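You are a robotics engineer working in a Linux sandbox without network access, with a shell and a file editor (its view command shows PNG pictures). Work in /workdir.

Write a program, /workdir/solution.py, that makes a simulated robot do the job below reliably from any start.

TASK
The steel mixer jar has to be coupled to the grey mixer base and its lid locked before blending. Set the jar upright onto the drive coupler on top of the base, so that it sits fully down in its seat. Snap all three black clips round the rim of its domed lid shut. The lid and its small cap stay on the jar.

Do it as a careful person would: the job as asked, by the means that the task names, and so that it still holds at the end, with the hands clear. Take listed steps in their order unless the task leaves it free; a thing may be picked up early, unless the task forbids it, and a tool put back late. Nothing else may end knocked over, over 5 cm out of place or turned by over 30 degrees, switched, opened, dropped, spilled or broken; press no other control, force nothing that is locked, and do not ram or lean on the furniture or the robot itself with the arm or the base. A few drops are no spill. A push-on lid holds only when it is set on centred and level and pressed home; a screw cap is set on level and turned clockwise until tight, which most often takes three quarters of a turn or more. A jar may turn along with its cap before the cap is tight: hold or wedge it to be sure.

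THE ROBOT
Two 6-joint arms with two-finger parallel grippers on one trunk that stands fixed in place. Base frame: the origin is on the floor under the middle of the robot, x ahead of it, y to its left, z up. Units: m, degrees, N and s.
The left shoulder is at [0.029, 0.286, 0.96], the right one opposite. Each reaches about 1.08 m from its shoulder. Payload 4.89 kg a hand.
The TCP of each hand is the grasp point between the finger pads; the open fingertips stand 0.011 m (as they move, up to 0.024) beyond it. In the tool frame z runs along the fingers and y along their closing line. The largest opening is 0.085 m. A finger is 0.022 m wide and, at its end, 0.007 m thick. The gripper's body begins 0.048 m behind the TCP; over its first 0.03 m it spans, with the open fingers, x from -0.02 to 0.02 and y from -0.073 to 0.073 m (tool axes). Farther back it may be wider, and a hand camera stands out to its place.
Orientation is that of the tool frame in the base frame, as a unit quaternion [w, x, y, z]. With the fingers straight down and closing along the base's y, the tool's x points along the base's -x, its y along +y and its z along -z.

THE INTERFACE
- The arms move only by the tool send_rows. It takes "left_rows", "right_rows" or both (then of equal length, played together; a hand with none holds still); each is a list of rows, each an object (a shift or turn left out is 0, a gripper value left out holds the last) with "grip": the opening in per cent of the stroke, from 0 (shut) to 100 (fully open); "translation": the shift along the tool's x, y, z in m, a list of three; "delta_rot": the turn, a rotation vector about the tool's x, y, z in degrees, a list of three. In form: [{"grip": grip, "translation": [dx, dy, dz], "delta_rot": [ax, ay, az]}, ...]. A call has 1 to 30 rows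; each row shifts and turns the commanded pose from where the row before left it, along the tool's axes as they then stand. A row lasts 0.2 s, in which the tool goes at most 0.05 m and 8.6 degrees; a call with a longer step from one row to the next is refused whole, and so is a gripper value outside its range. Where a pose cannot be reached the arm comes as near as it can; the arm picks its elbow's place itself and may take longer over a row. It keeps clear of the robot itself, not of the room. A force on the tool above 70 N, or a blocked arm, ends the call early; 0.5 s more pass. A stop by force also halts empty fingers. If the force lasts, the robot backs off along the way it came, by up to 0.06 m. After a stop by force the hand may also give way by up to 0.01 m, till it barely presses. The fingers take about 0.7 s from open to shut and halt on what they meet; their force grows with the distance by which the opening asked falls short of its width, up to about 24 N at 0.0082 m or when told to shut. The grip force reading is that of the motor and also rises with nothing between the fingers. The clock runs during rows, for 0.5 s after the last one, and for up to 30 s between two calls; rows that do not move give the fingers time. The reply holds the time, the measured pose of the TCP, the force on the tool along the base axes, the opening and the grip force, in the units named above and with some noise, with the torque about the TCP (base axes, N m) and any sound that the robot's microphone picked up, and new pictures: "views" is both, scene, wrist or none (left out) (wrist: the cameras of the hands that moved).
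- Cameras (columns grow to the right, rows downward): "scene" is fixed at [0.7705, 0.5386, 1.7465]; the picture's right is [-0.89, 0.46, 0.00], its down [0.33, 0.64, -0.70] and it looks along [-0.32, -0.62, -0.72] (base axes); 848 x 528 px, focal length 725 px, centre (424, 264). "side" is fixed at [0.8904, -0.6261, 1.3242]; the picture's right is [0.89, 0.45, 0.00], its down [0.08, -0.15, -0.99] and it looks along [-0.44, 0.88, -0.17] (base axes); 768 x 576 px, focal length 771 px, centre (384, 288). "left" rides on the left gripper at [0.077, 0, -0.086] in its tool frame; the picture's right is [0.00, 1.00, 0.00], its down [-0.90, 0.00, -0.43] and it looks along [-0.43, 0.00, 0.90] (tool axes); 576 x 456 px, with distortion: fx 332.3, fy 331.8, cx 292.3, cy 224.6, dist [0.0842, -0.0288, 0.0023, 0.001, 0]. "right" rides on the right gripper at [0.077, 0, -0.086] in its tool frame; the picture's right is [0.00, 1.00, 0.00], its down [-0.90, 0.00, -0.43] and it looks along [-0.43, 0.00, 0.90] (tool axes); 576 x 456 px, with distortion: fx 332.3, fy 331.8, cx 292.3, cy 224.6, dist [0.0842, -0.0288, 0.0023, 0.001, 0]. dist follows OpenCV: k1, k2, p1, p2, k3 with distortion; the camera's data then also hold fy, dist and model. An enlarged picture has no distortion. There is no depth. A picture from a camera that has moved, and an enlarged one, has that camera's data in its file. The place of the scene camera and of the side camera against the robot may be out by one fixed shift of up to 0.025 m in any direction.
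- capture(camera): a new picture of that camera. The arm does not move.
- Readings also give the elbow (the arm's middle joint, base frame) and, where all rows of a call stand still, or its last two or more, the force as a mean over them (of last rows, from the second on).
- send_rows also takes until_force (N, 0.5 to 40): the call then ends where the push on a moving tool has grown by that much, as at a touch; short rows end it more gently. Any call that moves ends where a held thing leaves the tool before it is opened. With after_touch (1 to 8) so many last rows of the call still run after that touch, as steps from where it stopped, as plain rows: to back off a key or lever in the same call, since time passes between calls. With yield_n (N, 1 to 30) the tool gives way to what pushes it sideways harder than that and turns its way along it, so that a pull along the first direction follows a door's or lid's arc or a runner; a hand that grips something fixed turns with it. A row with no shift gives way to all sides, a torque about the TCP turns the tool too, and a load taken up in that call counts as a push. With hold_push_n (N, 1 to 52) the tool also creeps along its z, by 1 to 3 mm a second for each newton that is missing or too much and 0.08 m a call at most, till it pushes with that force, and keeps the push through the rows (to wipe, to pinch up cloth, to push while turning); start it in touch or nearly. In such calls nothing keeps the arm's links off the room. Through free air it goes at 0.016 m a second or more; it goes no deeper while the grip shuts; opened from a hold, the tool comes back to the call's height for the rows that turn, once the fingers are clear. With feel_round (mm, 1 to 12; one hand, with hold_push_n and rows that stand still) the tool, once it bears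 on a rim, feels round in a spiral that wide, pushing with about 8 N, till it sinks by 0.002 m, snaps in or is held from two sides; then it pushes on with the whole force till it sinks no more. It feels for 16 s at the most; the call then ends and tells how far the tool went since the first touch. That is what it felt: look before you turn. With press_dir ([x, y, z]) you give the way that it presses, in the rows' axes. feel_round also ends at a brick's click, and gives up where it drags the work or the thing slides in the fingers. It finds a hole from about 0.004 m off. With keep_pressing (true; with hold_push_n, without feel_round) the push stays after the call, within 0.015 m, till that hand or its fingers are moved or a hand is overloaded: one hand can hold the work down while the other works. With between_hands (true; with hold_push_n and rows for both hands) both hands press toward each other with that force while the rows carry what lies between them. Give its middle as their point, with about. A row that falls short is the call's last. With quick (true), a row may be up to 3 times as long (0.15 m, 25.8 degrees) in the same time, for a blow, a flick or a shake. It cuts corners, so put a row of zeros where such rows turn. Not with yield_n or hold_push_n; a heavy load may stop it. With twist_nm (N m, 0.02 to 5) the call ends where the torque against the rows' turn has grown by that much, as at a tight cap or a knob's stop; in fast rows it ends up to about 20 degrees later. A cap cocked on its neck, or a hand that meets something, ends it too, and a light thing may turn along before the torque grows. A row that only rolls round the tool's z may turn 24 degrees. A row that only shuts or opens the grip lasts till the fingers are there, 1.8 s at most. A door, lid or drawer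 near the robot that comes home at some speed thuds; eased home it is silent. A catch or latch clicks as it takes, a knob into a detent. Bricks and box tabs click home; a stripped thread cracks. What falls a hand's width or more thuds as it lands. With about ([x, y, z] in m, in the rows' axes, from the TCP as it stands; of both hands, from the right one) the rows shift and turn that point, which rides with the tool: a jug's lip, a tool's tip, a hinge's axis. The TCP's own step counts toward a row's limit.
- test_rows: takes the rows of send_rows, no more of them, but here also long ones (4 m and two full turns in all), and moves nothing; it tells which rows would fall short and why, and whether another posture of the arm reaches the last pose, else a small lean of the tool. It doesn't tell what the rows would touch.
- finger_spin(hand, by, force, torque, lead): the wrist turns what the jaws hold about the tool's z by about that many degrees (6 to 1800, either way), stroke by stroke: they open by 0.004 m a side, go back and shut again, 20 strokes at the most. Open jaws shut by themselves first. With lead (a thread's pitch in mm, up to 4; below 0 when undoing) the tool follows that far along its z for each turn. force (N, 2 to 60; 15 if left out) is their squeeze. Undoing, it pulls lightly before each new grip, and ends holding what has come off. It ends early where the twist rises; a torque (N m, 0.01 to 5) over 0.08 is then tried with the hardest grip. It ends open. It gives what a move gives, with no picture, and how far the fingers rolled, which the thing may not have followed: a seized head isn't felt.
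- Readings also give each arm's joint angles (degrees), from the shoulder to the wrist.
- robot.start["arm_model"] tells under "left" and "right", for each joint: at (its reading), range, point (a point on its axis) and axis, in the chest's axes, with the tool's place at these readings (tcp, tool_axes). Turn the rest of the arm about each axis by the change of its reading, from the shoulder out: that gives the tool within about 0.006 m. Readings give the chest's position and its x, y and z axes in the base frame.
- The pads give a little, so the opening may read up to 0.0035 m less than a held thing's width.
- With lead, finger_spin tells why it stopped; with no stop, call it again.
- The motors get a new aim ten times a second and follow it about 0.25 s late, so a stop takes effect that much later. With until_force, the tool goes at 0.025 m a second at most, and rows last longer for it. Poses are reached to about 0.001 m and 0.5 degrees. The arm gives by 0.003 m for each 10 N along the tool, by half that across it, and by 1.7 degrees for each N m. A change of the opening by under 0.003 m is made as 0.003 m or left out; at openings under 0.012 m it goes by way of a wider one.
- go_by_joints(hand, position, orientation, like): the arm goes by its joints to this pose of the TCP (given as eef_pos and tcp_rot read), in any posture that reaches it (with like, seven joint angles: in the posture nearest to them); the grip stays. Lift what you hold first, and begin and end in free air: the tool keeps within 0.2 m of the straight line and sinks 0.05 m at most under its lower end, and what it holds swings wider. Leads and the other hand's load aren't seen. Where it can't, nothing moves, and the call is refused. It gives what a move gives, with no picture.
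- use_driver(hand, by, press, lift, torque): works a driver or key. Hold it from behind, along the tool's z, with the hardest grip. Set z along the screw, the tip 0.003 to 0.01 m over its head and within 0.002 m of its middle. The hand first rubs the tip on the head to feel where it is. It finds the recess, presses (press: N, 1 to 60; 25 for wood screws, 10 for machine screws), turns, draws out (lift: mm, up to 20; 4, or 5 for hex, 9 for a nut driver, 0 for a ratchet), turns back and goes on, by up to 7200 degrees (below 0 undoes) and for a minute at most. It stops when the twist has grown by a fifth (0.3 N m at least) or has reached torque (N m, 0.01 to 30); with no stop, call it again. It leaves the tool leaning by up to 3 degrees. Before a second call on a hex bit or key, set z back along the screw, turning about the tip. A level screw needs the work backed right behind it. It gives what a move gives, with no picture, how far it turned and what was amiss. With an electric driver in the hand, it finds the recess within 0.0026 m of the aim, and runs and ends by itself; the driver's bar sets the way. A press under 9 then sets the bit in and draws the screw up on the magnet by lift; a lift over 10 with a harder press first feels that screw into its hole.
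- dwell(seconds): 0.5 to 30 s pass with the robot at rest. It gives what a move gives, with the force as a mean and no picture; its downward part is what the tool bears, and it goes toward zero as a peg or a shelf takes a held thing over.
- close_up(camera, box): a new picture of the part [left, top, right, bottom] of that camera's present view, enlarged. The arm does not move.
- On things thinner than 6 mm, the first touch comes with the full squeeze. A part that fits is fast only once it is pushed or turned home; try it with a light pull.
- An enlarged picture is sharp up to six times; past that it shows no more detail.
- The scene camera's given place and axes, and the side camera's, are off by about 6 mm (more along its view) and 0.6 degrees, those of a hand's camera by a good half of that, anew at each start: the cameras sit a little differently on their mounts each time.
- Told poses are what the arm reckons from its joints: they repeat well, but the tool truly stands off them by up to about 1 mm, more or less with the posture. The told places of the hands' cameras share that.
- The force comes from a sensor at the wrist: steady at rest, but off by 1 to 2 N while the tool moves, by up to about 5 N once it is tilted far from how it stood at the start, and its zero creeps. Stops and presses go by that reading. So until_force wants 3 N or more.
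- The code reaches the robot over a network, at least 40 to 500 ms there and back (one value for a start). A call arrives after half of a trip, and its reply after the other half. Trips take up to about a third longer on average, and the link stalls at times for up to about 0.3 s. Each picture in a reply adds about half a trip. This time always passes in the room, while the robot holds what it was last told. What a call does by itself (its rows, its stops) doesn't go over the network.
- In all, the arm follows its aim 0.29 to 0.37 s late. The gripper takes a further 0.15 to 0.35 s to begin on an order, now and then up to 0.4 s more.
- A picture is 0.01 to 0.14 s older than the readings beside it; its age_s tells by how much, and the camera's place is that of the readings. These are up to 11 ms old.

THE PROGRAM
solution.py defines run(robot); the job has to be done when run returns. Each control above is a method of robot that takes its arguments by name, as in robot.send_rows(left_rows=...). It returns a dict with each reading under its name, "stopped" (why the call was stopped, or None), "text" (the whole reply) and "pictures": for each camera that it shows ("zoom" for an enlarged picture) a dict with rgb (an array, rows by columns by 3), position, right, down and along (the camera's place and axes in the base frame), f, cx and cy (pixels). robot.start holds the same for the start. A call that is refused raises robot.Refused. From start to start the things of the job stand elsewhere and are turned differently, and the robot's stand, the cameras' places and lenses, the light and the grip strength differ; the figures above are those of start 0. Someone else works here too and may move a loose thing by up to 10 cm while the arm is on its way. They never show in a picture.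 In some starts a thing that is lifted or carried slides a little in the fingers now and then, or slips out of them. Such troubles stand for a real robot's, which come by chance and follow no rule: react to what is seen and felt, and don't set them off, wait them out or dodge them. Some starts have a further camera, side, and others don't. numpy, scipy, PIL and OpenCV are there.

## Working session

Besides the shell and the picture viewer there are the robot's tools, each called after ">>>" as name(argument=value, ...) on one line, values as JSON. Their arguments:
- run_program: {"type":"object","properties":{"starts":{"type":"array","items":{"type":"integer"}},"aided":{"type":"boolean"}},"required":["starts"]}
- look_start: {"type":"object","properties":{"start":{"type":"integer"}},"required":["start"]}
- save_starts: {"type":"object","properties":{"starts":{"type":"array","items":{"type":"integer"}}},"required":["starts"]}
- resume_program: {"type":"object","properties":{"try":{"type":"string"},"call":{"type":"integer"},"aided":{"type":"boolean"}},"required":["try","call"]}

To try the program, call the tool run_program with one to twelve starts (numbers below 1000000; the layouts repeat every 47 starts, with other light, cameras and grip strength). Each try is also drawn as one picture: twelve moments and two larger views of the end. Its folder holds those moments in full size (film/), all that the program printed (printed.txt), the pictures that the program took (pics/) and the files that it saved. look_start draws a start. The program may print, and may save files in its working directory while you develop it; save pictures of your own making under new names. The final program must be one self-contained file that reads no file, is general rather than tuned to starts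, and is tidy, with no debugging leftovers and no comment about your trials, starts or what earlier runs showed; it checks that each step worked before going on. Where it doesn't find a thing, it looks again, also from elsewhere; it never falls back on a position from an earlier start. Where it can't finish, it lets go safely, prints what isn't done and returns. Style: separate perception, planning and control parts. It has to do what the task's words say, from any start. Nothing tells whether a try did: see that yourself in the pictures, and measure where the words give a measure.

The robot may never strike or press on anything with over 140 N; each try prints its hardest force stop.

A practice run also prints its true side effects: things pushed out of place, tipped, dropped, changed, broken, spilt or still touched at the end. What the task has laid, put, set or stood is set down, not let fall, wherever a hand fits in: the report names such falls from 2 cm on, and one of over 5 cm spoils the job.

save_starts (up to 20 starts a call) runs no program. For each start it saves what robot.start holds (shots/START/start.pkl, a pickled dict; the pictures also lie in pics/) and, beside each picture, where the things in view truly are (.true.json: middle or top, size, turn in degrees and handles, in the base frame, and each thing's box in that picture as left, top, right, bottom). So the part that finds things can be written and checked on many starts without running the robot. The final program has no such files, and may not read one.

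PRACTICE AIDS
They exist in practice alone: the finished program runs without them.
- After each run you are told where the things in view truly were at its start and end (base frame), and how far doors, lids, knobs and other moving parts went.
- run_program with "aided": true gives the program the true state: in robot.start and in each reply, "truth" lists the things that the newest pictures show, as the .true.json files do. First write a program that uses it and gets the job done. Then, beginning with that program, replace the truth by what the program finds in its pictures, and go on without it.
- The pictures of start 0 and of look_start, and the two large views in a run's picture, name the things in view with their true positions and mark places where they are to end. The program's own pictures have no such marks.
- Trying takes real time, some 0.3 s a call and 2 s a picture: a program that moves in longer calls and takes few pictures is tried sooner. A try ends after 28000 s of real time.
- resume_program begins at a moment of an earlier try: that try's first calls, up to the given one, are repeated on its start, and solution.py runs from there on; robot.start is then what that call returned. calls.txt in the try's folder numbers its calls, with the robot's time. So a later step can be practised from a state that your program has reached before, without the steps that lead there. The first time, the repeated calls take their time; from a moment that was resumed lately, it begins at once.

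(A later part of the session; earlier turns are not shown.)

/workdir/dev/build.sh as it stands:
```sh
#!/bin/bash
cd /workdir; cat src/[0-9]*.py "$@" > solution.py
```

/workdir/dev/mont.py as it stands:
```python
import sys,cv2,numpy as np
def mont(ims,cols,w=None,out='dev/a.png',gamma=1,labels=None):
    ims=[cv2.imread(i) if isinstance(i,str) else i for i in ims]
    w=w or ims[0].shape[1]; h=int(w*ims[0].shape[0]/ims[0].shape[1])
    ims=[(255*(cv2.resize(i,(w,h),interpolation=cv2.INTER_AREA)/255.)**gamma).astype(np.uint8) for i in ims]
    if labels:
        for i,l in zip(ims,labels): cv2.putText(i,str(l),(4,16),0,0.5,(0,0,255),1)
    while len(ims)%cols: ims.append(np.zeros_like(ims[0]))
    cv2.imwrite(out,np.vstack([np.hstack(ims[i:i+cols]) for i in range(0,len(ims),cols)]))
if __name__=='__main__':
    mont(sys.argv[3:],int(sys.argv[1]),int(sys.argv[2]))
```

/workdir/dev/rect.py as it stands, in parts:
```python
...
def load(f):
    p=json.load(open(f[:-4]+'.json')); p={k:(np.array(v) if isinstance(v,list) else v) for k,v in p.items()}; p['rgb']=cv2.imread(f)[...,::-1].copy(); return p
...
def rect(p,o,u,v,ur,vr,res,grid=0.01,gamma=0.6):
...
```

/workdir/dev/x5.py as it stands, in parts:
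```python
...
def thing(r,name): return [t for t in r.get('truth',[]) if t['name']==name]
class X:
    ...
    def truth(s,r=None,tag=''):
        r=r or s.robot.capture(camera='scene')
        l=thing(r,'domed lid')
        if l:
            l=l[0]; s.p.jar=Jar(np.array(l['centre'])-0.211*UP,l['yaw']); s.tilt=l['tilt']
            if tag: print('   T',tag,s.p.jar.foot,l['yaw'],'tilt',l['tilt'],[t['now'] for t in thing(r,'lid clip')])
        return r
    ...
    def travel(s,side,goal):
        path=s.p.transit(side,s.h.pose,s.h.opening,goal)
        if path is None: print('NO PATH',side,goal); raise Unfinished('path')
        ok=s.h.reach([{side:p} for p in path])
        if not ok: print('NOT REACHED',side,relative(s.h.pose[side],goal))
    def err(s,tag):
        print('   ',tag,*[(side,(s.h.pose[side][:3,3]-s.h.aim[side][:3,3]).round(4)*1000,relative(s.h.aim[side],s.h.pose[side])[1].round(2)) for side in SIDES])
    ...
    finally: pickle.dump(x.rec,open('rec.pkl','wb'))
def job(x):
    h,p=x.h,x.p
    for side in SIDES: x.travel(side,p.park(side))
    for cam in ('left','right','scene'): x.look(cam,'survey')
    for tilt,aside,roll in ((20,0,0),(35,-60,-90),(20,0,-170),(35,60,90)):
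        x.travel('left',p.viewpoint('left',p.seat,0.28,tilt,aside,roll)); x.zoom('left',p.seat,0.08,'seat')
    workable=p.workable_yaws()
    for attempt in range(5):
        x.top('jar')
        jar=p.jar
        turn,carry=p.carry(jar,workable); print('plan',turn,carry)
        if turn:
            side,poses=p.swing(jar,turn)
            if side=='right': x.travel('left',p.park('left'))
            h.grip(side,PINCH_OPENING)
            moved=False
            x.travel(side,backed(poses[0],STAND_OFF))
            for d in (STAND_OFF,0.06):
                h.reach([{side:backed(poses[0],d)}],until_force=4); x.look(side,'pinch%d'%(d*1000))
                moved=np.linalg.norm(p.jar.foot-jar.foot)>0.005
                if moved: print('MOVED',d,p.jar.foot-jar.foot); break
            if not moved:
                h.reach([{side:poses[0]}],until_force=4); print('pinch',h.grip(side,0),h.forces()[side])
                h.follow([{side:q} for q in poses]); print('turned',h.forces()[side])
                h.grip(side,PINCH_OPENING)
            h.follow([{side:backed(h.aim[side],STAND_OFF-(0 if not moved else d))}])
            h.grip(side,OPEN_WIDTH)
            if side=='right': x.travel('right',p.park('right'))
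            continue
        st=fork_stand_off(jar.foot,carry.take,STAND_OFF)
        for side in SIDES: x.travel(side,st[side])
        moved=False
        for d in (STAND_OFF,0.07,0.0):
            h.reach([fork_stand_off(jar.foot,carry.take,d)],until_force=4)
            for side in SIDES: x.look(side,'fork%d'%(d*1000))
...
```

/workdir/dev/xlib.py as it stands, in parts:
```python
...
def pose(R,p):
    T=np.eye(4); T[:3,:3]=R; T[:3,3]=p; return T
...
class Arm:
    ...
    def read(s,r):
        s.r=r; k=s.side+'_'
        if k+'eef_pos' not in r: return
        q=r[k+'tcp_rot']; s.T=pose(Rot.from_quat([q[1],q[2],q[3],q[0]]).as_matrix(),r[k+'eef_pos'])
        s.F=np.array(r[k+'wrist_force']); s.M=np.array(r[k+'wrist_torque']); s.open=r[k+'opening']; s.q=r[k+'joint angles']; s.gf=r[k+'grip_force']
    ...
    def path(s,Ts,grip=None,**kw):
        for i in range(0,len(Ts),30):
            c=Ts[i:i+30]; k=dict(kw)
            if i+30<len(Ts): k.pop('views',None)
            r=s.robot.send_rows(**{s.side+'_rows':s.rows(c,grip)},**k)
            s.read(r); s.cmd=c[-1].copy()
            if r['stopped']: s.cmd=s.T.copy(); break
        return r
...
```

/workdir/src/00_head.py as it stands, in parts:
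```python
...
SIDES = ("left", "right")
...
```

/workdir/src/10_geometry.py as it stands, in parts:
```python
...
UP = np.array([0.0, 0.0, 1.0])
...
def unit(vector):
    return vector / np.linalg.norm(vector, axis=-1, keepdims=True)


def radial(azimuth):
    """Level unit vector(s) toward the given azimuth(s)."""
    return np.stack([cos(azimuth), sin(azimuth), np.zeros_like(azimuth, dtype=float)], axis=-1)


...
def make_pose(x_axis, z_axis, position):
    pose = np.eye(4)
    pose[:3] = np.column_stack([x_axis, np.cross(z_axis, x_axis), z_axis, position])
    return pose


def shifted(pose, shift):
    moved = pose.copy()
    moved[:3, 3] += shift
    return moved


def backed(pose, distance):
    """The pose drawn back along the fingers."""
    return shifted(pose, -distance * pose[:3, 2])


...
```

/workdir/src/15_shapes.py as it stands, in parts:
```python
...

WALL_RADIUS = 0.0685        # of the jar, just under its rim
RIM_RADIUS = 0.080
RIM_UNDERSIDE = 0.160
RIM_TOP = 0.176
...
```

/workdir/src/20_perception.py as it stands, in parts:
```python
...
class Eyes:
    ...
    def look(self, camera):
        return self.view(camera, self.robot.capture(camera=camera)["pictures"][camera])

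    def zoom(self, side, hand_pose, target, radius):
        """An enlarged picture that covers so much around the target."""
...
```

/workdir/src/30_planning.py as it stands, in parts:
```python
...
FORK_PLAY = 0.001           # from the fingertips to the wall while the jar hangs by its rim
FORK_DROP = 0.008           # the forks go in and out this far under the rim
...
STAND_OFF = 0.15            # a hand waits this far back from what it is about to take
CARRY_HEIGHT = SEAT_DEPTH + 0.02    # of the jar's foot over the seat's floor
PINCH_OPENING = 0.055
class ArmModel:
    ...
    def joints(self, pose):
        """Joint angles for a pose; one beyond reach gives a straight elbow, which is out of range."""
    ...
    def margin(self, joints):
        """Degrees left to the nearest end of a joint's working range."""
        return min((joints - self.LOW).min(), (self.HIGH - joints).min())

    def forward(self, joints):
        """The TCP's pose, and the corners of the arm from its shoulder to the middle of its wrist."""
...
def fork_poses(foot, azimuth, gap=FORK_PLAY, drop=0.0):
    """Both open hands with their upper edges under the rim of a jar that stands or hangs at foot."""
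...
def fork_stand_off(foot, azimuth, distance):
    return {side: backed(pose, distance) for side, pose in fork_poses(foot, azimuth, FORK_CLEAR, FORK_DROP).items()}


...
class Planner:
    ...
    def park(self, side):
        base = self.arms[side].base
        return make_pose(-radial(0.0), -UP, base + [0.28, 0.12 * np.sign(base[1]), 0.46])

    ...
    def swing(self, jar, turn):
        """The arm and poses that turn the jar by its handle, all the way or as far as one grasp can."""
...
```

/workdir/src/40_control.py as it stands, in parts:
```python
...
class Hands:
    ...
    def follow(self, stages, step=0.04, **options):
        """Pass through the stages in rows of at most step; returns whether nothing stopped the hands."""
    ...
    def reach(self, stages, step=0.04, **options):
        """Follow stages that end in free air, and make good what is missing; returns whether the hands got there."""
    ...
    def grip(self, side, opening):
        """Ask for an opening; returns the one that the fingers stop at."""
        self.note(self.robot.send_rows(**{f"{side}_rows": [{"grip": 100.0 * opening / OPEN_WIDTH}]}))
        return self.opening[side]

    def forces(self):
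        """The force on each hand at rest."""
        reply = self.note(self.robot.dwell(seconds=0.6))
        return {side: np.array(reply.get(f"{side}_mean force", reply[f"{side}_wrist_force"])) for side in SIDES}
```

>>> run_program(starts=[1], aided=true)

```text
start 1: the program ran to its end; ended at 367 s after 136 calls; force stops 0; side effects: none; picture: runs/008_start1/film.png
truly, at the start (base frame, m): steel mixer jar middle [0.392, -0.097, 0.986], turned -159.0 degrees; mixer jar seat top [0.7, 0.15, 1.08], turned -90.0 degrees; lid clip middle [0.487, -0.098, 1.094], turned to 95.0 degrees (shut 0.0, open 95.0); lid clip middle [0.37, -0.02, 1.094], turned to 95.0 degrees (shut 0.0, open 95.0); lid clip middle [0.361, -0.157, 1.094], turned to 95.0 degrees (shut 0.0, open 95.0); small feed cap middle [0.407, -0.091, 1.165], turned -159.0 degrees; domed lid middle [0.407, -0.091, 1.111], turned -159.0 degrees; overload reset button middle [0.645, 0.089, 1.032], slid to -0.0 (shut 0.0, open 0.003); drive coupler middle [0.7, 0.15, 1.075], turned to -0.0 degrees (shut 0.0, open 360.0); speed dial middle [0.612, 0.103, 0.97], turned to 0.0 degrees (shut 0.0, open 120.0)
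truly, at the end (base frame, m): steel mixer jar middle [0.683, 0.15, 1.172], turned -179.0 degrees; lid clip middle [0.77, 0.115, 1.266], turned to -0.0 degrees (shut 0.0, open 95.0); lid clip middle [0.687, 0.228, 1.267], turned to 0.1 degrees (shut 0.0, open 95.0); lid clip middle [0.632, 0.102, 1.264], turned to -0.0 degrees (shut 0.0, open 95.0)
truly, parts that move: lid clip turns from 0 (shut) to 95 (open) degrees: 95 at the start, 95 to 95 on the way, 95 at the end; lid clip turns from 0 (shut) to 95 (open) degrees: 95 at the start, 95 to 95 on the way, 95 at the end; lid clip turns from 0 (shut) to 95 (open) degrees: 95 at the start, 95 to 95 on the way, 95 at the end; overload reset button slides from 0 (shut) to 3 (open) mm: -0 at the start, -0 to -0 on the way, -0 at the end; drive coupler turns from 0 (shut) to 360 (open) degrees: -0 at the start, -25.9 to -0 on the way, -22.2 at the end; speed dial turns from 0 (shut) to 120 (open) degrees: 0 at the start, 0 to 0 on the way, -0 at the end; top drawer slides from 0 (shut) to 475 (open) mm: 0 at the start, 0 to 0 on the way, 0 at the end; lid clip turns from 0 (shut) to 95 (open) degrees: 95 at the start, 95 to 95 on the way, 95 at the end
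   T jar [ 0.407 -0.091  0.9  ] -159.0 tilt 0 [95.0, 95.0, 95.0]
plan 0.0 Carry(take=np.float64(110.0), put=np.float64(90.0))
    in ('left', array([-0.4,  0. , -0.5]), array([-0.02, -0.1 , -0.14])) ('right', array([ 0. , -0.2, -0.4]), array([ 0.03, -0.16,  0.14]))
{'left_wrist_force': [-1.9, 1.5, -0.2], 'left_mean force': [-1.99, 1.73, -0.12], 'left_wrist_torque': [-0.07, -0.07, 0.18], 'left_grip_force': 0.2, 'right_wrist_force': [-0.2, -1.8, -2.3], 'right_mean force': [-0.34, -1.77, -2.19], 'right_wrist_torque': [0.46, 0.09, 0.02], 'right_grip_force': 0.0}
   load -0.004 [ 0.1 -0.5 -0. ] [ 0.1  0.  -0.1]
   load -0.002 [ 0.2 -0.6 -0.2] [ 0.5  0.4 -0.6]
   load 0 [ 0.4 -0.4 -0.2] [ 0.3 -0.1 -1.2]
   load 0.002 [ 0.3  0.4 -1.1] [-0.9 -1.5 -2.2]
   load 0.004 [-0.2  0.6 -1.2] [-0.4 -0.8 -1.4]
   load 0.012 [ 0.4  3.2 -4.6] [ 0.2 -2.7 -4.6]
    up ('left', array([-0.2,  0.5, -1.7]), array([ 0.12, -0.08, -0.35])) ('right', array([ 0.2, -0.8, -0.9]), array([ 0.21, -0.17, -0.13]))
   T up [ 0.407 -0.09   0.904] -160.0 tilt 1 [95.0, 95.0, 95.0]
   load high [-0.6  4.6 -5.4] [ 0.6 -4.5 -4.8]
   load over [ 1.6  4.8 -5.1] [-0.6 -3.8 -5.1]
    over ('left', array([-0.2,  1. , -0.8]), array([ 0.18, -0.26, -0.27])) ('right', array([ 0.5, -0.5, -2.7]), array([ 0.27, -0.1 , -0.14]))
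   T over [0.7   0.15  1.108] -180.0 tilt 1 [95.0, 95.0, 95.0]
   load 0.02 [ 1.5  5.4 -4.6] [-0.5 -4.6 -4.3]
   load 0.014 [ 0.1  4.2 -0.6] [-0.3 -2.7 -2.3]
   load 0.011 [0.3 3.2 1. ] [ 1.1 -2.3  1.8]
   load 0.008 [-0.2  3.2  1.1] [ 1.3 -2.2  1.1]
   load 0.005 [ 0.5  0.3 -0.3] [ 0.9  0.3 -0.5]
   load 0.002 [ 0.4  0.2 -0.3] [0.9 1.2 0.1]
   load -0.001 [ 0.6 -0.  -0.3] [0.5 0.8 0.8]
   load -0.004 [ 0.5  0.2 -0.4] [ 0.2  1.  -0.2]
   load -0.008 [ 0.   0.1 -0.3] [0.6 1.7 0. ]
   T down [0.7   0.15  1.087] -179.0 tilt 1 [95.0, 95.0, 95.0]
   T out [0.7   0.15  1.087] -179.0 tilt 1 [95.0, 95.0, 95.0]
   T seated [0.7   0.15  1.087] -179.0 tilt 1 [95.0, 95.0, 95.0]
      ! send_rows 261.9 None click
   load press 0 right [0.  0.  0.1] [ 0.1 -0.4  0.6]
   T pressed [0.702 0.151 1.087] -179.0 tilt 1 [95.0, 95.0, 0.0]
      ! send_rows 286.2 None click
   load press 1 right [ 0.1 -0.  -0. ] [0.5 0.1 0.2]
   T pressed [0.697 0.152 1.087] -179.0 tilt 1 [-0.0, 95.0, -0.0]
      ! send_rows 327.2 None click
   load press 2 left [-0.1 -0.   0.6] [0.  0.1 0. ]
   T pressed [0.697 0.148 1.087] -179.0 tilt 2 [-0.0, 0.1, -0.0]
   T done [0.697 0.148 1.087] -179.0 tilt 2 [-0.0, 0.1, -0.0]
time 366.8
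```

View /workdir/runs/008_start1/film.png

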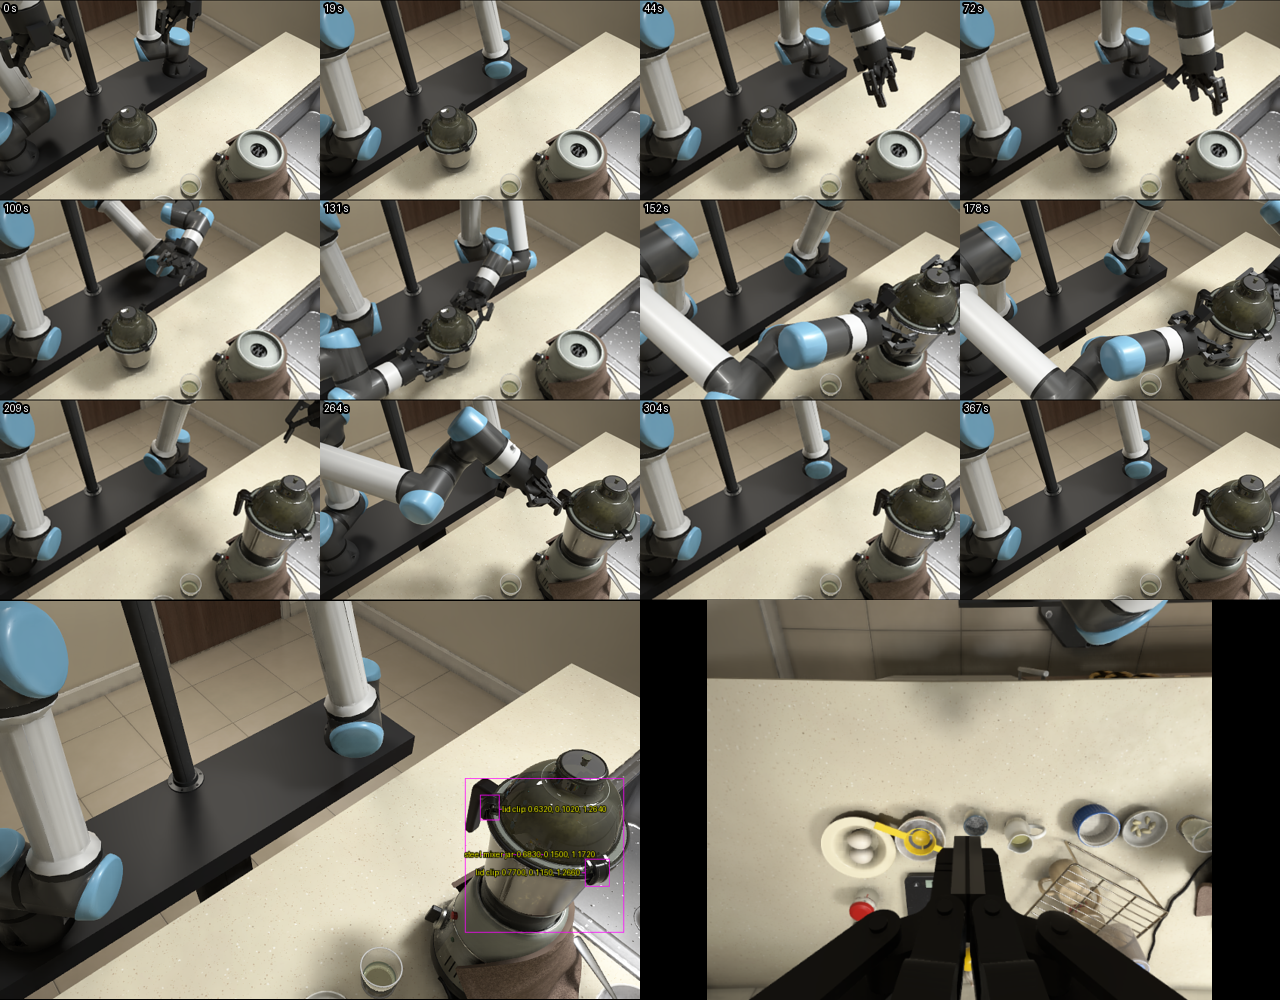

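```bash
cd /workdir && tail -8 runs/006_start14/printed.txt | cut -c1-200; ls runs/008_start1 runs/008_start1/pics/*.png | head -50; cat runs/008_start1/calls.txt | cut -c1-100 | sed -n 1,75p
```

```text
     steel mixer jar [0.788, 0.106, 1.18] 151.0 3 [1.089, 1.27]
     domed lid [0.796, 0.102, 1.306] 151.0 3 [1.252, 1.359]
    clips [95.0, 95.0, 95.0]
x0.1000 z1.2250 left t 46.4 p [0.7966 0.2138 1.2208] err [ 0.6144 -1.1562 -0.1737] rot [-0.11 -0.02 -0.03] F [ 0.7 -1.3  1.1] M [ 0.24  0.05 -0.06] open 0.0851 0.0 q [-10.8, 33.1, 0.0, 49.3, 67.3, 31.
                  right t 46.4 p [ 0.7638 -0.01    1.2211] err [-0.6549 -0.6035  0.1263] rot [-0.03 -0.02 -0.17] F [ 1.7 -0.4  1. ] M [-0.14  0.2   0.25] open 0.0851 0.1 q [6.8, 26.6, 0.0, 71.7, 134.3
     steel mixer jar [0.786, 0.108, 1.166] 145.0 0 [1.08, 1.251]
     domed lid [0.799, 0.099, 1.291] 145.0 0 [1.242, 1.34]
    clips [95.0, 95.0, 95.0]
runs/008_start1/pics/000_left.png
runs/008_start1/pics/000_right.png
runs/008_start1/pics/000_scene.png
runs/008_start1/pics/000_side.png
runs/008_start1/pics/001_scene.png
runs/008_start1/pics/008_left.png
runs/008_start1/pics/009_right.png
runs/008_start1/pics/010_scene.png
runs/008_start1/pics/013_zoom.png
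runs/008_start1/pics/017_zoom.png
runs/008_start1/pics/020_zoom.png
runs/008_start1/pics/031_zoom.png
runs/008_start1/pics/035_zoom.png
runs/008_start1/pics/045_left.png
runs/008_start1/pics/046_right.png
runs/008_start1/pics/049_left.png
runs/008_start1/pics/050_right.png
runs/008_start1/pics/052_left.png
runs/008_start1/pics/053_right.png
runs/008_start1/pics/071_scene.png
runs/008_start1/pics/077_scene.png
runs/008_start1/pics/098_scene.png
runs/008_start1/pics/100_scene.png
runs/008_start1/pics/110_zoom.png
runs/008_start1/pics/122_right.png
runs/008_start1/pics/126_scene.png
runs/008_start1/pics/128_right.png
runs/008_start1/pics/133_right.png
runs/008_start1/pics/137_scene.png
runs/008_start1/pics/139_right.png
runs/008_start1/pics/148_left.png
runs/008_start1/pics/153_scene.png
runs/008_start1/pics/155_left.png
runs/008_start1/pics/160_zoom.png

runs/008_start1:
calls.txt
film
film.png
pics
printed.txt
rec.pkl
solution.py
1 0.2 s capture
2 7.3 s send_rows
3 9.8 s send_rows
4 16.7 s send_rows
5 17.8 s send_rows
6 18.1 s capture
7 18.6 s capture
8 19.0 s capture
9 26.1 s send_rows
10 26.4 s close_up
11 33.5 s send_rows
12 36.8 s send_rows
13 37.1 s close_up
14 44.1 s send_rows
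15 44.5 s close_up
16 51.6 s send_rows
17 58.5 s send_rows
18 65.4 s send_rows
19 72.3 s send_rows
20 73.5 s send_rows
21 74.5 s send_rows
22 75.0 s close_up
23 84.5 s send_rows
24 85.5 s send_rows
25 85.8 s close_up
26 93.1 s send_rows
27 99.8 s send_rows
28 101.0 s send_rows
29 107.9 s send_rows
30 110.0 s send_rows
31 111.1 s send_rows
32 111.4 s capture
33 111.8 s capture
34 116.1 s send_rows
35 116.4 s capture
36 116.9 s capture
37 120.7 s send_rows
38 121.0 s capture
39 121.4 s capture
40 123.8 s send_rows
41 125.3 s dwell
42 126.4 s send_rows
43 127.8 s dwell
44 128.9 s send_rows
45 130.4 s dwell
46 131.4 s send_rows
47 132.9 s dwell
48 134.0 s send_rows
49 135.4 s dwell
50 136.5 s send_rows
51 137.9 s dwell
52 139.4 s send_rows
53 140.8 s dwell
54 141.2 s capture
55 144.4 s send_rows
56 145.8 s dwell
57 151.9 s send_rows
58 153.3 s dwell
59 153.6 s capture
60 155.7 s send_rows
61 157.1 s dwell
62 158.4 s send_rows
63 159.8 s dwell
64 160.9 s send_rows
65 162.3 s dwell
66 163.4 s send_rows
67 164.8 s dwell
68 165.9 s send_rows
69 167.3 s dwell
70 168.4 s send_rows
71 169.8 s dwell
72 170.9 s send_rows
73 172.3 s dwell
74 173.4 s send_rows
75 174.8 s dwell
```

```bash
cd /workdir && python3 - <<'E'
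import sys; sys.path.insert(0,'dev')
from rect import *; from mont import mont
ims=[]
for n in ('013','017','020','031'):
    p=load(f'runs/008_start1/pics/{n}_zoom.png'); ims.append(p['rgb'][...,::-1].copy())
    print(p['position'],p['along'],p['f'],p['rgb'].shape)
for n in ('013','017','020','031'):
    p=load(f'runs/008_start1/pics/{n}_zoom.png')
    ims.append(rect(p,[0.7,0.15,1.08],[1,0,0],[0,1,0],(-0.035,0.035),(-0.0277,0.0277),0.07/576,grid=0.01,gamma=0.45))
mont(ims,4,480)
E
```

```text
[0.611  0.1876 1.3424] [ 0.3982 -0.152  -0.9046] 799.0 (454, 576, 3)
[0.6811 0.3103 1.3088] [ 0.0633 -0.6379 -0.7676] 799.4 (454, 576, 3)
[0.6122 0.1877 1.3429] [ 0.2383 -0.1545 -0.9588] 799.4 (454, 576, 3)
[0.572  0.053  1.3093] [ 0.464   0.4202 -0.7798] 799.4 (454, 576, 3)
```

View /workdir/dev/a.png

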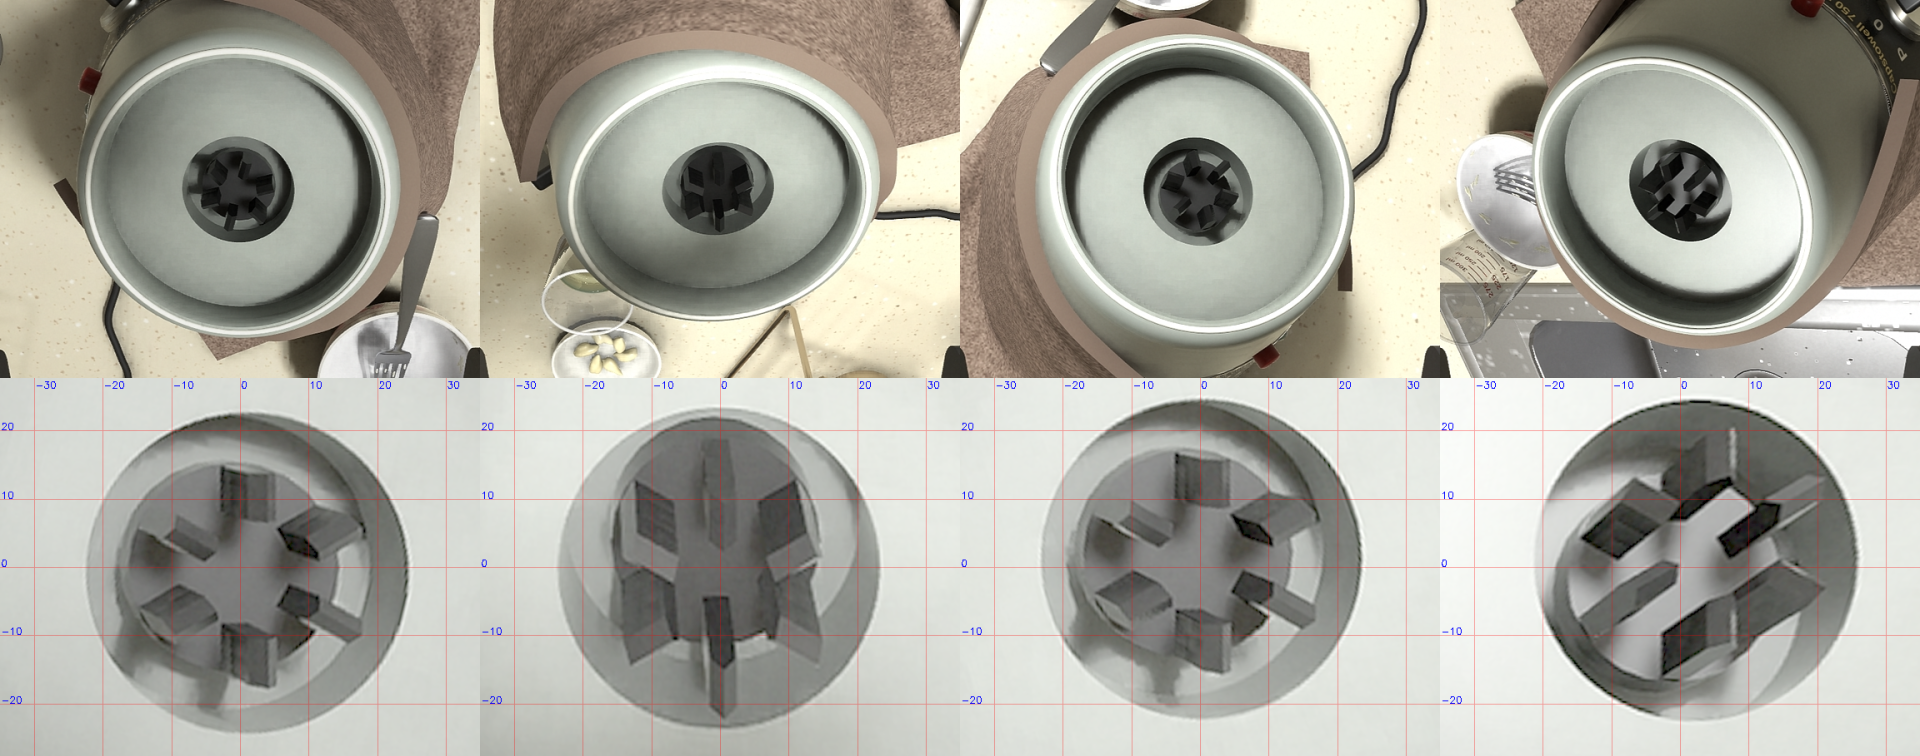

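```bash
cd /workdir && sed -i 's/^WALL_RADIUS = 0.0685 /WALL_RADIUS = 0.070  /; s/^RIM_UNDERSIDE = 0.160/RIM_UNDERSIDE = 0.166/' src/15_shapes.py && python3 - <<'E'
s=open('dev/x5.py').read()
head=s[:s.index('def job(x):')]
open('dev/xbase.py','w').write(head)
open('dev/x6.py','w').write('''
def job(x):
    h,p=x.h,x.p
    jar=p.jar; take=110.
    for side in SIDES: x.travel(side,p.park(side))
    st=fork_stand_off(jar.foot,take,STAND_OFF)
    for side in SIDES: x.travel(side,st[side])
    h.reach([fork_stand_off(jar.foot,take,0)])
    h.follow([fork_poses(jar.foot,take,FORK_PLAY,FORK_DROP)],0.01); x.err('in')
    f0=h.forces()
    def load(tag):
        f=h.forces(); return ' '.join(str((f[s]-f0[s]).round(1)) for s in SIDES)
    for z in (-0.004,-0.002,0,0.002,0.004,0.012):
        h.follow([fork_poses(jar.foot+z*UP,take)],0.004); print(z,load(z))
    x.truth(None,'up 12')
    high=p.seat+CARRY_HEIGHT*UP
    away=np.array([0.5,0.05,high[2]])
    h.follow([fork_poses(np.append(jar.foot[:2],high[2]),take),fork_poses(away,take)],0.02)
    for put in (90,95,100,105,110,115,80,85,90):
        r=x.truth(); print('put',put,'coupler',[t['now'] for t in thing(r,'drive coupler')],'hang',(p.jar.foot-away)*1000,'yaw',p.jar.yaw,'tilt',x.tilt)
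        h.follow([fork_poses(away,put)]+[fork_poses(away+t*(high-away),put) for t in np.linspace(0,1,8)[1:]],0.02)
        h.follow([fork_poses(p.seat+0.02*UP,put)],0.01)
        h.follow([fork_poses(p.seat-0.006*UP,put)],0.002); x.truth(None,'down')
        h.follow([fork_poses(p.seat+0.02*UP,put)],0.003)
        h.follow([fork_poses(high,put)]+[fork_poses(high+t*(away-high),put) for t in np.linspace(0,1,8)[1:]],0.02)
    r=x.truth(); print('coupler',[t['now'] for t in thing(r,'drive coupler')])
''')
E
bash dev/build.sh dev/xbase.py dev/x6.py
```

```text
(no output)
```

>>> run_program(starts=[1], aided=true)

```text
start 1: the program ran to its end; ended at 221 s after 92 calls; force stops 0; side effects: jar is still touched; picture: runs/009_start1/film.png
truly, at the start (base frame, m): steel mixer jar middle [0.392, -0.097, 0.986], turned -159.0 degrees; mixer jar seat top [0.7, 0.15, 1.08], turned -90.0 degrees; lid clip middle [0.487, -0.098, 1.094], turned to 95.0 degrees (shut 0.0, open 95.0); lid clip middle [0.37, -0.02, 1.094], turned to 95.0 degrees (shut 0.0, open 95.0); lid clip middle [0.361, -0.157, 1.094], turned to 95.0 degrees (shut 0.0, open 95.0); small feed cap middle [0.407, -0.091, 1.165], turned -159.0 degrees; domed lid middle [0.407, -0.091, 1.111], turned -159.0 degrees; overload reset button middle [0.645, 0.089, 1.032], slid to -0.0 (shut 0.0, open 0.003); drive coupler middle [0.7, 0.15, 1.075], turned to -0.0 degrees (shut 0.0, open 360.0); speed dial middle [0.612, 0.103, 0.97], turned to 0.0 degrees (shut 0.0, open 120.0)
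truly, at the end (base frame, m): steel mixer jar middle [0.485, 0.052, 1.204], turned 176.0 degrees; mixer jar seat top [0.7, 0.15, 1.08], turned -90.0 degrees; lid clip middle [0.57, 0.011, 1.313], turned to 95.0 degrees (shut 0.0, open 95.0); lid clip middle [0.498, 0.132, 1.312], turned to 95.0 degrees (shut 0.0, open 95.0); lid clip middle [0.432, 0.011, 1.313], turned to 95.0 degrees (shut 0.0, open 95.0); domed lid middle [0.501, 0.052, 1.33], turned 176.0 degrees; small feed cap middle [0.501, 0.052, 1.384], turned 176.0 degrees; drive coupler middle [0.7, 0.15, 1.075], turned to -23.5 degrees (shut 0.0, open 360.0); overload reset button middle [0.646, 0.089, 1.032], slid to -0.0 (shut 0.0, open 0.003); speed dial middle [0.612, 0.103, 0.97], turned to 0.0 degrees (shut 0.0, open 120.0); mixer grinder middle [0.7, 0.15, 0.998], turned -90.0 degrees; small glass middle [0.615, -0.025, 0.931], turned -90.0 degrees; brown kitchen towel middle [0.736, 0.186, 0.966], its own corners [[0.892, 0.072, 0.903], [0.59, 0.302, 0.903], [0.609, 0.128, 1.031], [0.696, 0.044, 1.002]], 40% lying open; peeled garlic clove middle [0.597, -0.126, 0.912], turned -167.0 degrees; peeled garlic clove middle [0.612, -0.113, 0.913], turned 144.0 degrees; peeled garlic clove middle [0.626, -0.123, 0.913], turned 80.0 degrees
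truly, parts that move: lid clip turns from 0 (shut) to 95 (open) degrees: 95 at the start, 95 to 95 on the way, 95 at the end; lid clip turns from 0 (shut) to 95 (open) degrees: 95 at the start, 95 to 95 on the way, 95 at the end; lid clip turns from 0 (shut) to 95 (open) degrees: 95 at the start, 95 to 95 on the way, 95 at the end; overload reset button slides from 0 (shut) to 3 (open) mm: -0 at the start, -0 to -0 on the way, -0 at the end; drive coupler turns from 0 (shut) to 360 (open) degrees: -0 at the start, -25.1 to -0 on the way, -23.5 at the end; speed dial turns from 0 (shut) to 120 (open) degrees: 0 at the start, 0 to 0 on the way, 0 at the end; top drawer slides from 0 (shut) to 475 (open) mm: 0 at the start, 0 to 0 on the way, 0 at the end; lid clip turns from 0 (shut) to 95 (open) degrees: 95 at the start, 95 to 95 on the way, 95 at the end
    in ('left', array([ 0.5,  0.5, -0.2]), array([-0.25,  0.38, -0.06])) ('right', array([-0.8, -0.5, -0.5]), array([-0.13, -0.29, -0.05]))
-0.004 [ 0.2 -0.2 -0.4] [-0.6  0.2 -0.5]
-0.002 [ 0.1 -0.3 -0.4] [-0.5  0.4 -1.2]
0 [ 0.1 -0.3 -0.4] [-0.2  1.  -0.7]
0.002 [ 0.   0.8 -3.4] [ 0.6  0.1 -4.8]
0.004 [-0.1  0.9 -4.8] [-0.2 -1.1 -4.9]
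0.012 [ 0.2  0.7 -4.8] [-0.7 -0.6 -5. ]
   T up 12 [ 0.408 -0.091  0.911] -159.0 tilt 0 [95.0, 95.0, 95.0]
put 90 coupler [-0.0] hang [ 1.  1. -2.] yaw -160.0 tilt 1
   T down [0.703 0.16  1.093] 180.0 tilt 4 [95.0, 95.0, 95.0]
put 95 coupler [0.0] hang [ 2.  2. -2.] yaw 179.0 tilt 0
   T down [0.692 0.149 1.094] -176.0 tilt 3 [95.0, 95.0, 95.0]
put 100 coupler [0.0] hang [ 0.  1. -1.] yaw -176.0 tilt 1
   T down [0.701 0.159 1.094] -171.0 tilt 3 [95.0, 95.0, 95.0]
put 105 coupler [0.0] hang [ 0.  1. -1.] yaw -171.0 tilt 1
   T down [0.7   0.149 1.08 ] -166.0 tilt 0 [95.0, 95.0, 95.0]
put 110 coupler [-15.5] hang [ 1.  1. -0.] yaw -167.0 tilt 0
   T down [0.695 0.153 1.094] -163.0 tilt 2 [95.0, 95.0, 95.0]
put 115 coupler [-15.5] hang [ 0.  1. -0.] yaw -162.0 tilt 1
   T down [0.7  0.15 1.08] -158.0 tilt 0 [95.0, 95.0, 95.0]
put 80 coupler [-11.0] hang [0. 1. 1.] yaw -158.0 tilt 1
   T down [0.7   0.151 1.087] 167.0 tilt 0 [95.0, 95.0, 95.0]
put 85 coupler [-20.4] hang [1. 2. 2.] yaw 167.0 tilt 0
   T down [0.701 0.152 1.087] 172.0 tilt 0 [95.0, 95.0, 95.0]
put 90 coupler [-24.0] hang [1. 2. 2.] yaw 172.0 tilt 0
   T down [0.7   0.152 1.087] 176.0 tilt 1 [95.0, 95.0, 95.0]
coupler [-23.5]
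```

```bash
cd /workdir && cat > dev/x7.py <<'E'

def job(x):
    h,p=x.h,x.p
    jar=p.jar
    for side in SIDES: x.travel(side,p.park(side))
    side,poses=p.swing(jar,-10.); print(side)
    h.grip(side,PINCH_OPENING); x.travel(side,backed(poses[0],0.1)); h.reach([{side:poses[0]}]); print(h.grip(side,0))
    h.follow([{side:shifted(poses[0],[0,0,0.01])}],0.003)
    h.follow([{side:shifted(poses[0],[0.03,0,0.42])}],0.015)
    r=x.truth(None,'up'); print(thing(r,'steel mixer jar'))
    tgt=np.array(thing(r,'steel mixer jar')[0]['centre']); lid=np.array(thing(r,'domed lid')[0]['centre']); tgt=tgt-0.086*UP+0.015*radial(jar.yaw+180)
    p.jar=None
    for C in ([0.5,0.16,1.08],[0.47,0.04,1.06]):
        C=np.array(C); along=unit(tgt-C); right=unit(np.cross(along,-UP))
        T=make_pose(right,along,C)@np.linalg.inv(x.e.mounts['left']); j=p.arms['left'].joints(T); print(j,p.arms['left'].margin(j),T[:3,3],T[:3,0])
        if C[1]>0.1:
            T0=shifted(T,[0,0.12,0.08]); j0=p.arms['left'].joints(h.pose['left']); j1=p.arms['left'].joints(T0); print(j0,j1)
            h.reach([{'left':p.arms['left'].forward(q)[0]} for q in np.linspace(j0,j1,90)[1:]])
        h.reach([{'left':T}]); x.look('left','under'); x.zoom('left',tgt,0.07,'under'); p.jar=None
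E
bash dev/build.sh dev/xbase.py dev/x7.py
```

```text
(no output)
```

>>> run_program(starts=[1], aided=true)

```text
start 1: the program crashed; ended at 19 s after 6 calls; force stops 0; side effects: none; picture: runs/010_start1/film.png
truly, at the start (base frame, m): steel mixer jar middle [0.392, -0.097, 0.986], turned -159.0 degrees; mixer jar seat top [0.7, 0.15, 1.08], turned -90.0 degrees; lid clip middle [0.487, -0.098, 1.094], turned to 95.0 degrees (shut 0.0, open 95.0); lid clip middle [0.37, -0.02, 1.094], turned to 95.0 degrees (shut 0.0, open 95.0); lid clip middle [0.361, -0.157, 1.094], turned to 95.0 degrees (shut 0.0, open 95.0); small feed cap middle [0.407, -0.091, 1.165], turned -159.0 degrees; domed lid middle [0.407, -0.091, 1.111], turned -159.0 degrees; overload reset button middle [0.645, 0.089, 1.032], slid to -0.0 (shut 0.0, open 0.003); drive coupler middle [0.7, 0.15, 1.075], turned to -0.0 degrees (shut 0.0, open 360.0); speed dial middle [0.612, 0.103, 0.97], turned to 0.0 degrees (shut 0.0, open 120.0)
truly, at the end (base frame, m): steel mixer jar middle [0.392, -0.097, 0.986], turned -159.0 degrees; mixer jar seat top [0.7, 0.15, 1.08], turned -90.0 degrees; lid clip middle [0.487, -0.098, 1.094], turned to 95.0 degrees (shut 0.0, open 95.0); lid clip middle [0.37, -0.02, 1.094], turned to 95.0 degrees (shut 0.0, open 95.0); lid clip middle [0.361, -0.157, 1.094], turned to 95.0 degrees (shut 0.0, open 95.0)
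truly, parts that move: lid clip turns from 0 (shut) to 95 (open) degrees: 95 at the start, 95 to 95 on the way, 95 at the end; lid clip turns from 0 (shut) to 95 (open) degrees: 95 at the start, 95 to 95 on the way, 95 at the end; lid clip turns from 0 (shut) to 95 (open) degrees: 95 at the start, 95 to 95 on the way, 95 at the end; overload reset button slides from 0 (shut) to 3 (open) mm: -0 at the start, -0 to -0 on the way, -0 at the end; drive coupler turns from 0 (shut) to 360 (open) degrees: -0 at the start, -0 to -0 on the way, -0 at the end; speed dial turns from 0 (shut) to 120 (open) degrees: 0 at the start, 0 to 0 on the way, 0 at the end
left
NO PATH left [[-0.8461 -0.3584  0.3945  0.2733]
 [-0.3248  0.9336  0.1515 -0.1423]
 [-0.4226 -0.     -0.9063  1.1256]
 [ 0.      0.      0.      1.    ]]
Traceback (most recent call last):
  File "solution.py", line 645, in run
    try: job(x)
         ~~~^^^
  File "solution.py", line 653, in job
    h.grip(side,PINCH_OPENING); x.travel(side,backed(poses[0],0.1)); h.reach([{side:poses[0]}]); print(h.grip(side,0))
                                ~~~~~~~~^^^^^^^^^^^^^^^^^^^^^^^^^^^
  File "solution.py", line 625, in travel
    if path is None: print('NO PATH',side,goal); raise Unfinished('path')
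                                                 ^^^^^^^^^^^^^^^^^^^^^^^^
<run_path>.Unfinished: path
```

```bash
cd /workdir && sed -i "s/    side,poses=p.swing(jar,-10.); print(side)/    side='right'; poses=[max((pinch_pose(jar,0,35.,c) for c in (1,-1)),key=lambda T:p.arms[side].margin(p.arms[side].joints(T)))]; print(p.arms[side].joints(poses[0]))/" dev/x7.py && bash dev/build.sh dev/xbase.py dev/x7.py
```

```text
(no output)
```

>>> run_program(starts=[1], aided=true)

```text
start 1: the program ran to its end; ended at 67 s after 22 calls; force stops 0; side effects: jar is still touched; mixer is still touched; picture: runs/011_start1/film.png
truly, at the start (base frame, m): steel mixer jar middle [0.392, -0.097, 0.986], turned -159.0 degrees; mixer jar seat top [0.7, 0.15, 1.08], turned -90.0 degrees; lid clip middle [0.487, -0.098, 1.094], turned to 95.0 degrees (shut 0.0, open 95.0); lid clip middle [0.37, -0.02, 1.094], turned to 95.0 degrees (shut 0.0, open 95.0); lid clip middle [0.361, -0.157, 1.094], turned to 95.0 degrees (shut 0.0, open 95.0); small feed cap middle [0.407, -0.091, 1.165], turned -159.0 degrees; domed lid middle [0.407, -0.091, 1.111], turned -159.0 degrees; overload reset button middle [0.645, 0.089, 1.032], slid to -0.0 (shut 0.0, open 0.003); drive coupler middle [0.7, 0.15, 1.075], turned to -0.0 degrees (shut 0.0, open 360.0); speed dial middle [0.612, 0.103, 0.97], turned to 0.0 degrees (shut 0.0, open 120.0)
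truly, at the end (base frame, m): steel mixer jar middle [0.356, -0.12, 1.345], turned -158.0 degrees; mixer jar seat top [0.7, 0.15, 1.08], turned -90.0 degrees; lid clip middle [0.498, -0.102, 1.327], turned to 95.0 degrees (shut 0.0, open 95.0); lid clip middle [0.416, -0.012, 1.396], turned to 95.0 degrees (shut 0.0, open 95.0); lid clip middle [0.434, -0.139, 1.444], turned to 95.0 degrees (shut 0.0, open 95.0); domed lid middle [0.464, -0.079, 1.397], turned -158.0 degrees; small feed cap middle [0.507, -0.062, 1.426], turned -158.0 degrees; overload reset button middle [0.645, 0.089, 1.032], slid to -0.0 (shut 0.0, open 0.003); speed dial middle [0.612, 0.103, 0.97], turned to 0.0 degrees (shut 0.0, open 120.0); small glass middle [0.615, -0.025, 0.931], turned -90.0 degrees; drive coupler middle [0.7, 0.15, 1.075], turned to -0.0 degrees (shut 0.0, open 360.0); peeled garlic clove middle [0.597, -0.126, 0.912], turned -167.0 degrees; peeled garlic clove middle [0.612, -0.113, 0.913], turned 144.0 degrees; peeled garlic clove middle [0.603, -0.147, 0.912], turned -104.0 degrees; peeled garlic clove middle [0.626, -0.123, 0.913], turned 80.0 degrees; dip dish middle [0.615, -0.135, 0.913], turned -90.0 degrees
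truly, parts that move: lid clip turns from 0 (shut) to 95 (open) degrees: 95 at the start, 95 to 95 on the way, 95 at the end; lid clip turns from 0 (shut) to 95 (open) degrees: 95 at the start, 95 to 95 on the way, 95 at the end; lid clip turns from 0 (shut) to 95 (open) degrees: 95 at the start, 95 to 95 on the way, 95 at the end; overload reset button slides from 0 (shut) to 3 (open) mm: -0 at the start, -0 to -0 on the way, -0 at the end; drive coupler turns from 0 (shut) to 360 (open) degrees: -0 at the start, -0 to -0 on the way, -0 at the end; speed dial turns from 0 (shut) to 120 (open) degrees: 0 at the start, 0 to 0 on the way, 0 at the end; lid clip turns from 0 (shut) to 95 (open) degrees: 95 at the start, 95 to 95 on the way, 95 at the end; lid clip turns from 0 (shut) to 95 (open) degrees: 95 at the start, 95 to 95 on the way, 95 at the end
[ 33.6517 -28.9089 142.2346 147.6669  97.217   10.4191]
0.0227
   T up [ 0.464 -0.079  1.186] -158.0 tilt 58 [95.0, 95.0, 95.0]
[{'name': 'steel mixer jar', 'centre': [0.356, -0.121, 1.345], 'size': [0.192, 0.16, 0.171], 'yaw': -158.0, 'tilt': 58, 'foot_top_z': [1.218, 1.472], 'handles': [[0.328, -0.132, 1.428]]}]
[ -2.2528  20.3586  87.0572   6.9338  27.9234 170.6734] -2.6734006147283367 [0.4657 0.0879 1.1634] [-0.0357 -0.0773 -0.9963]
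[-49.2414 -12.6413  55.4775  42.8362  90.     -49.2414] [-15.9393  15.6115  81.3292  -0.4533  41.4484 174.4019]
[ 11.0534  36.602   77.318  -22.9761  30.2057 137.2324] 16.20573689556086 [ 0.4413 -0.0041  1.1628] [-0.1979 -0.3094 -0.9301]
```

```bash
cd /workdir && python3 dev/mont.py 3 576 $(ls runs/011_start1/pics/*.png | tail -5) runs/011_start1/film/$(ls runs/011_start1/film | tail -3 | head -1); ls runs/011_start1/film
```

```text
00_0s.png
01_0s.png
02_7s.png
03_17s.png
04_26s.png
05_32s.png
06_41s.png
07_42s.png
08_49s.png
09_55s.png
10_62s.png
11_67s.png
```

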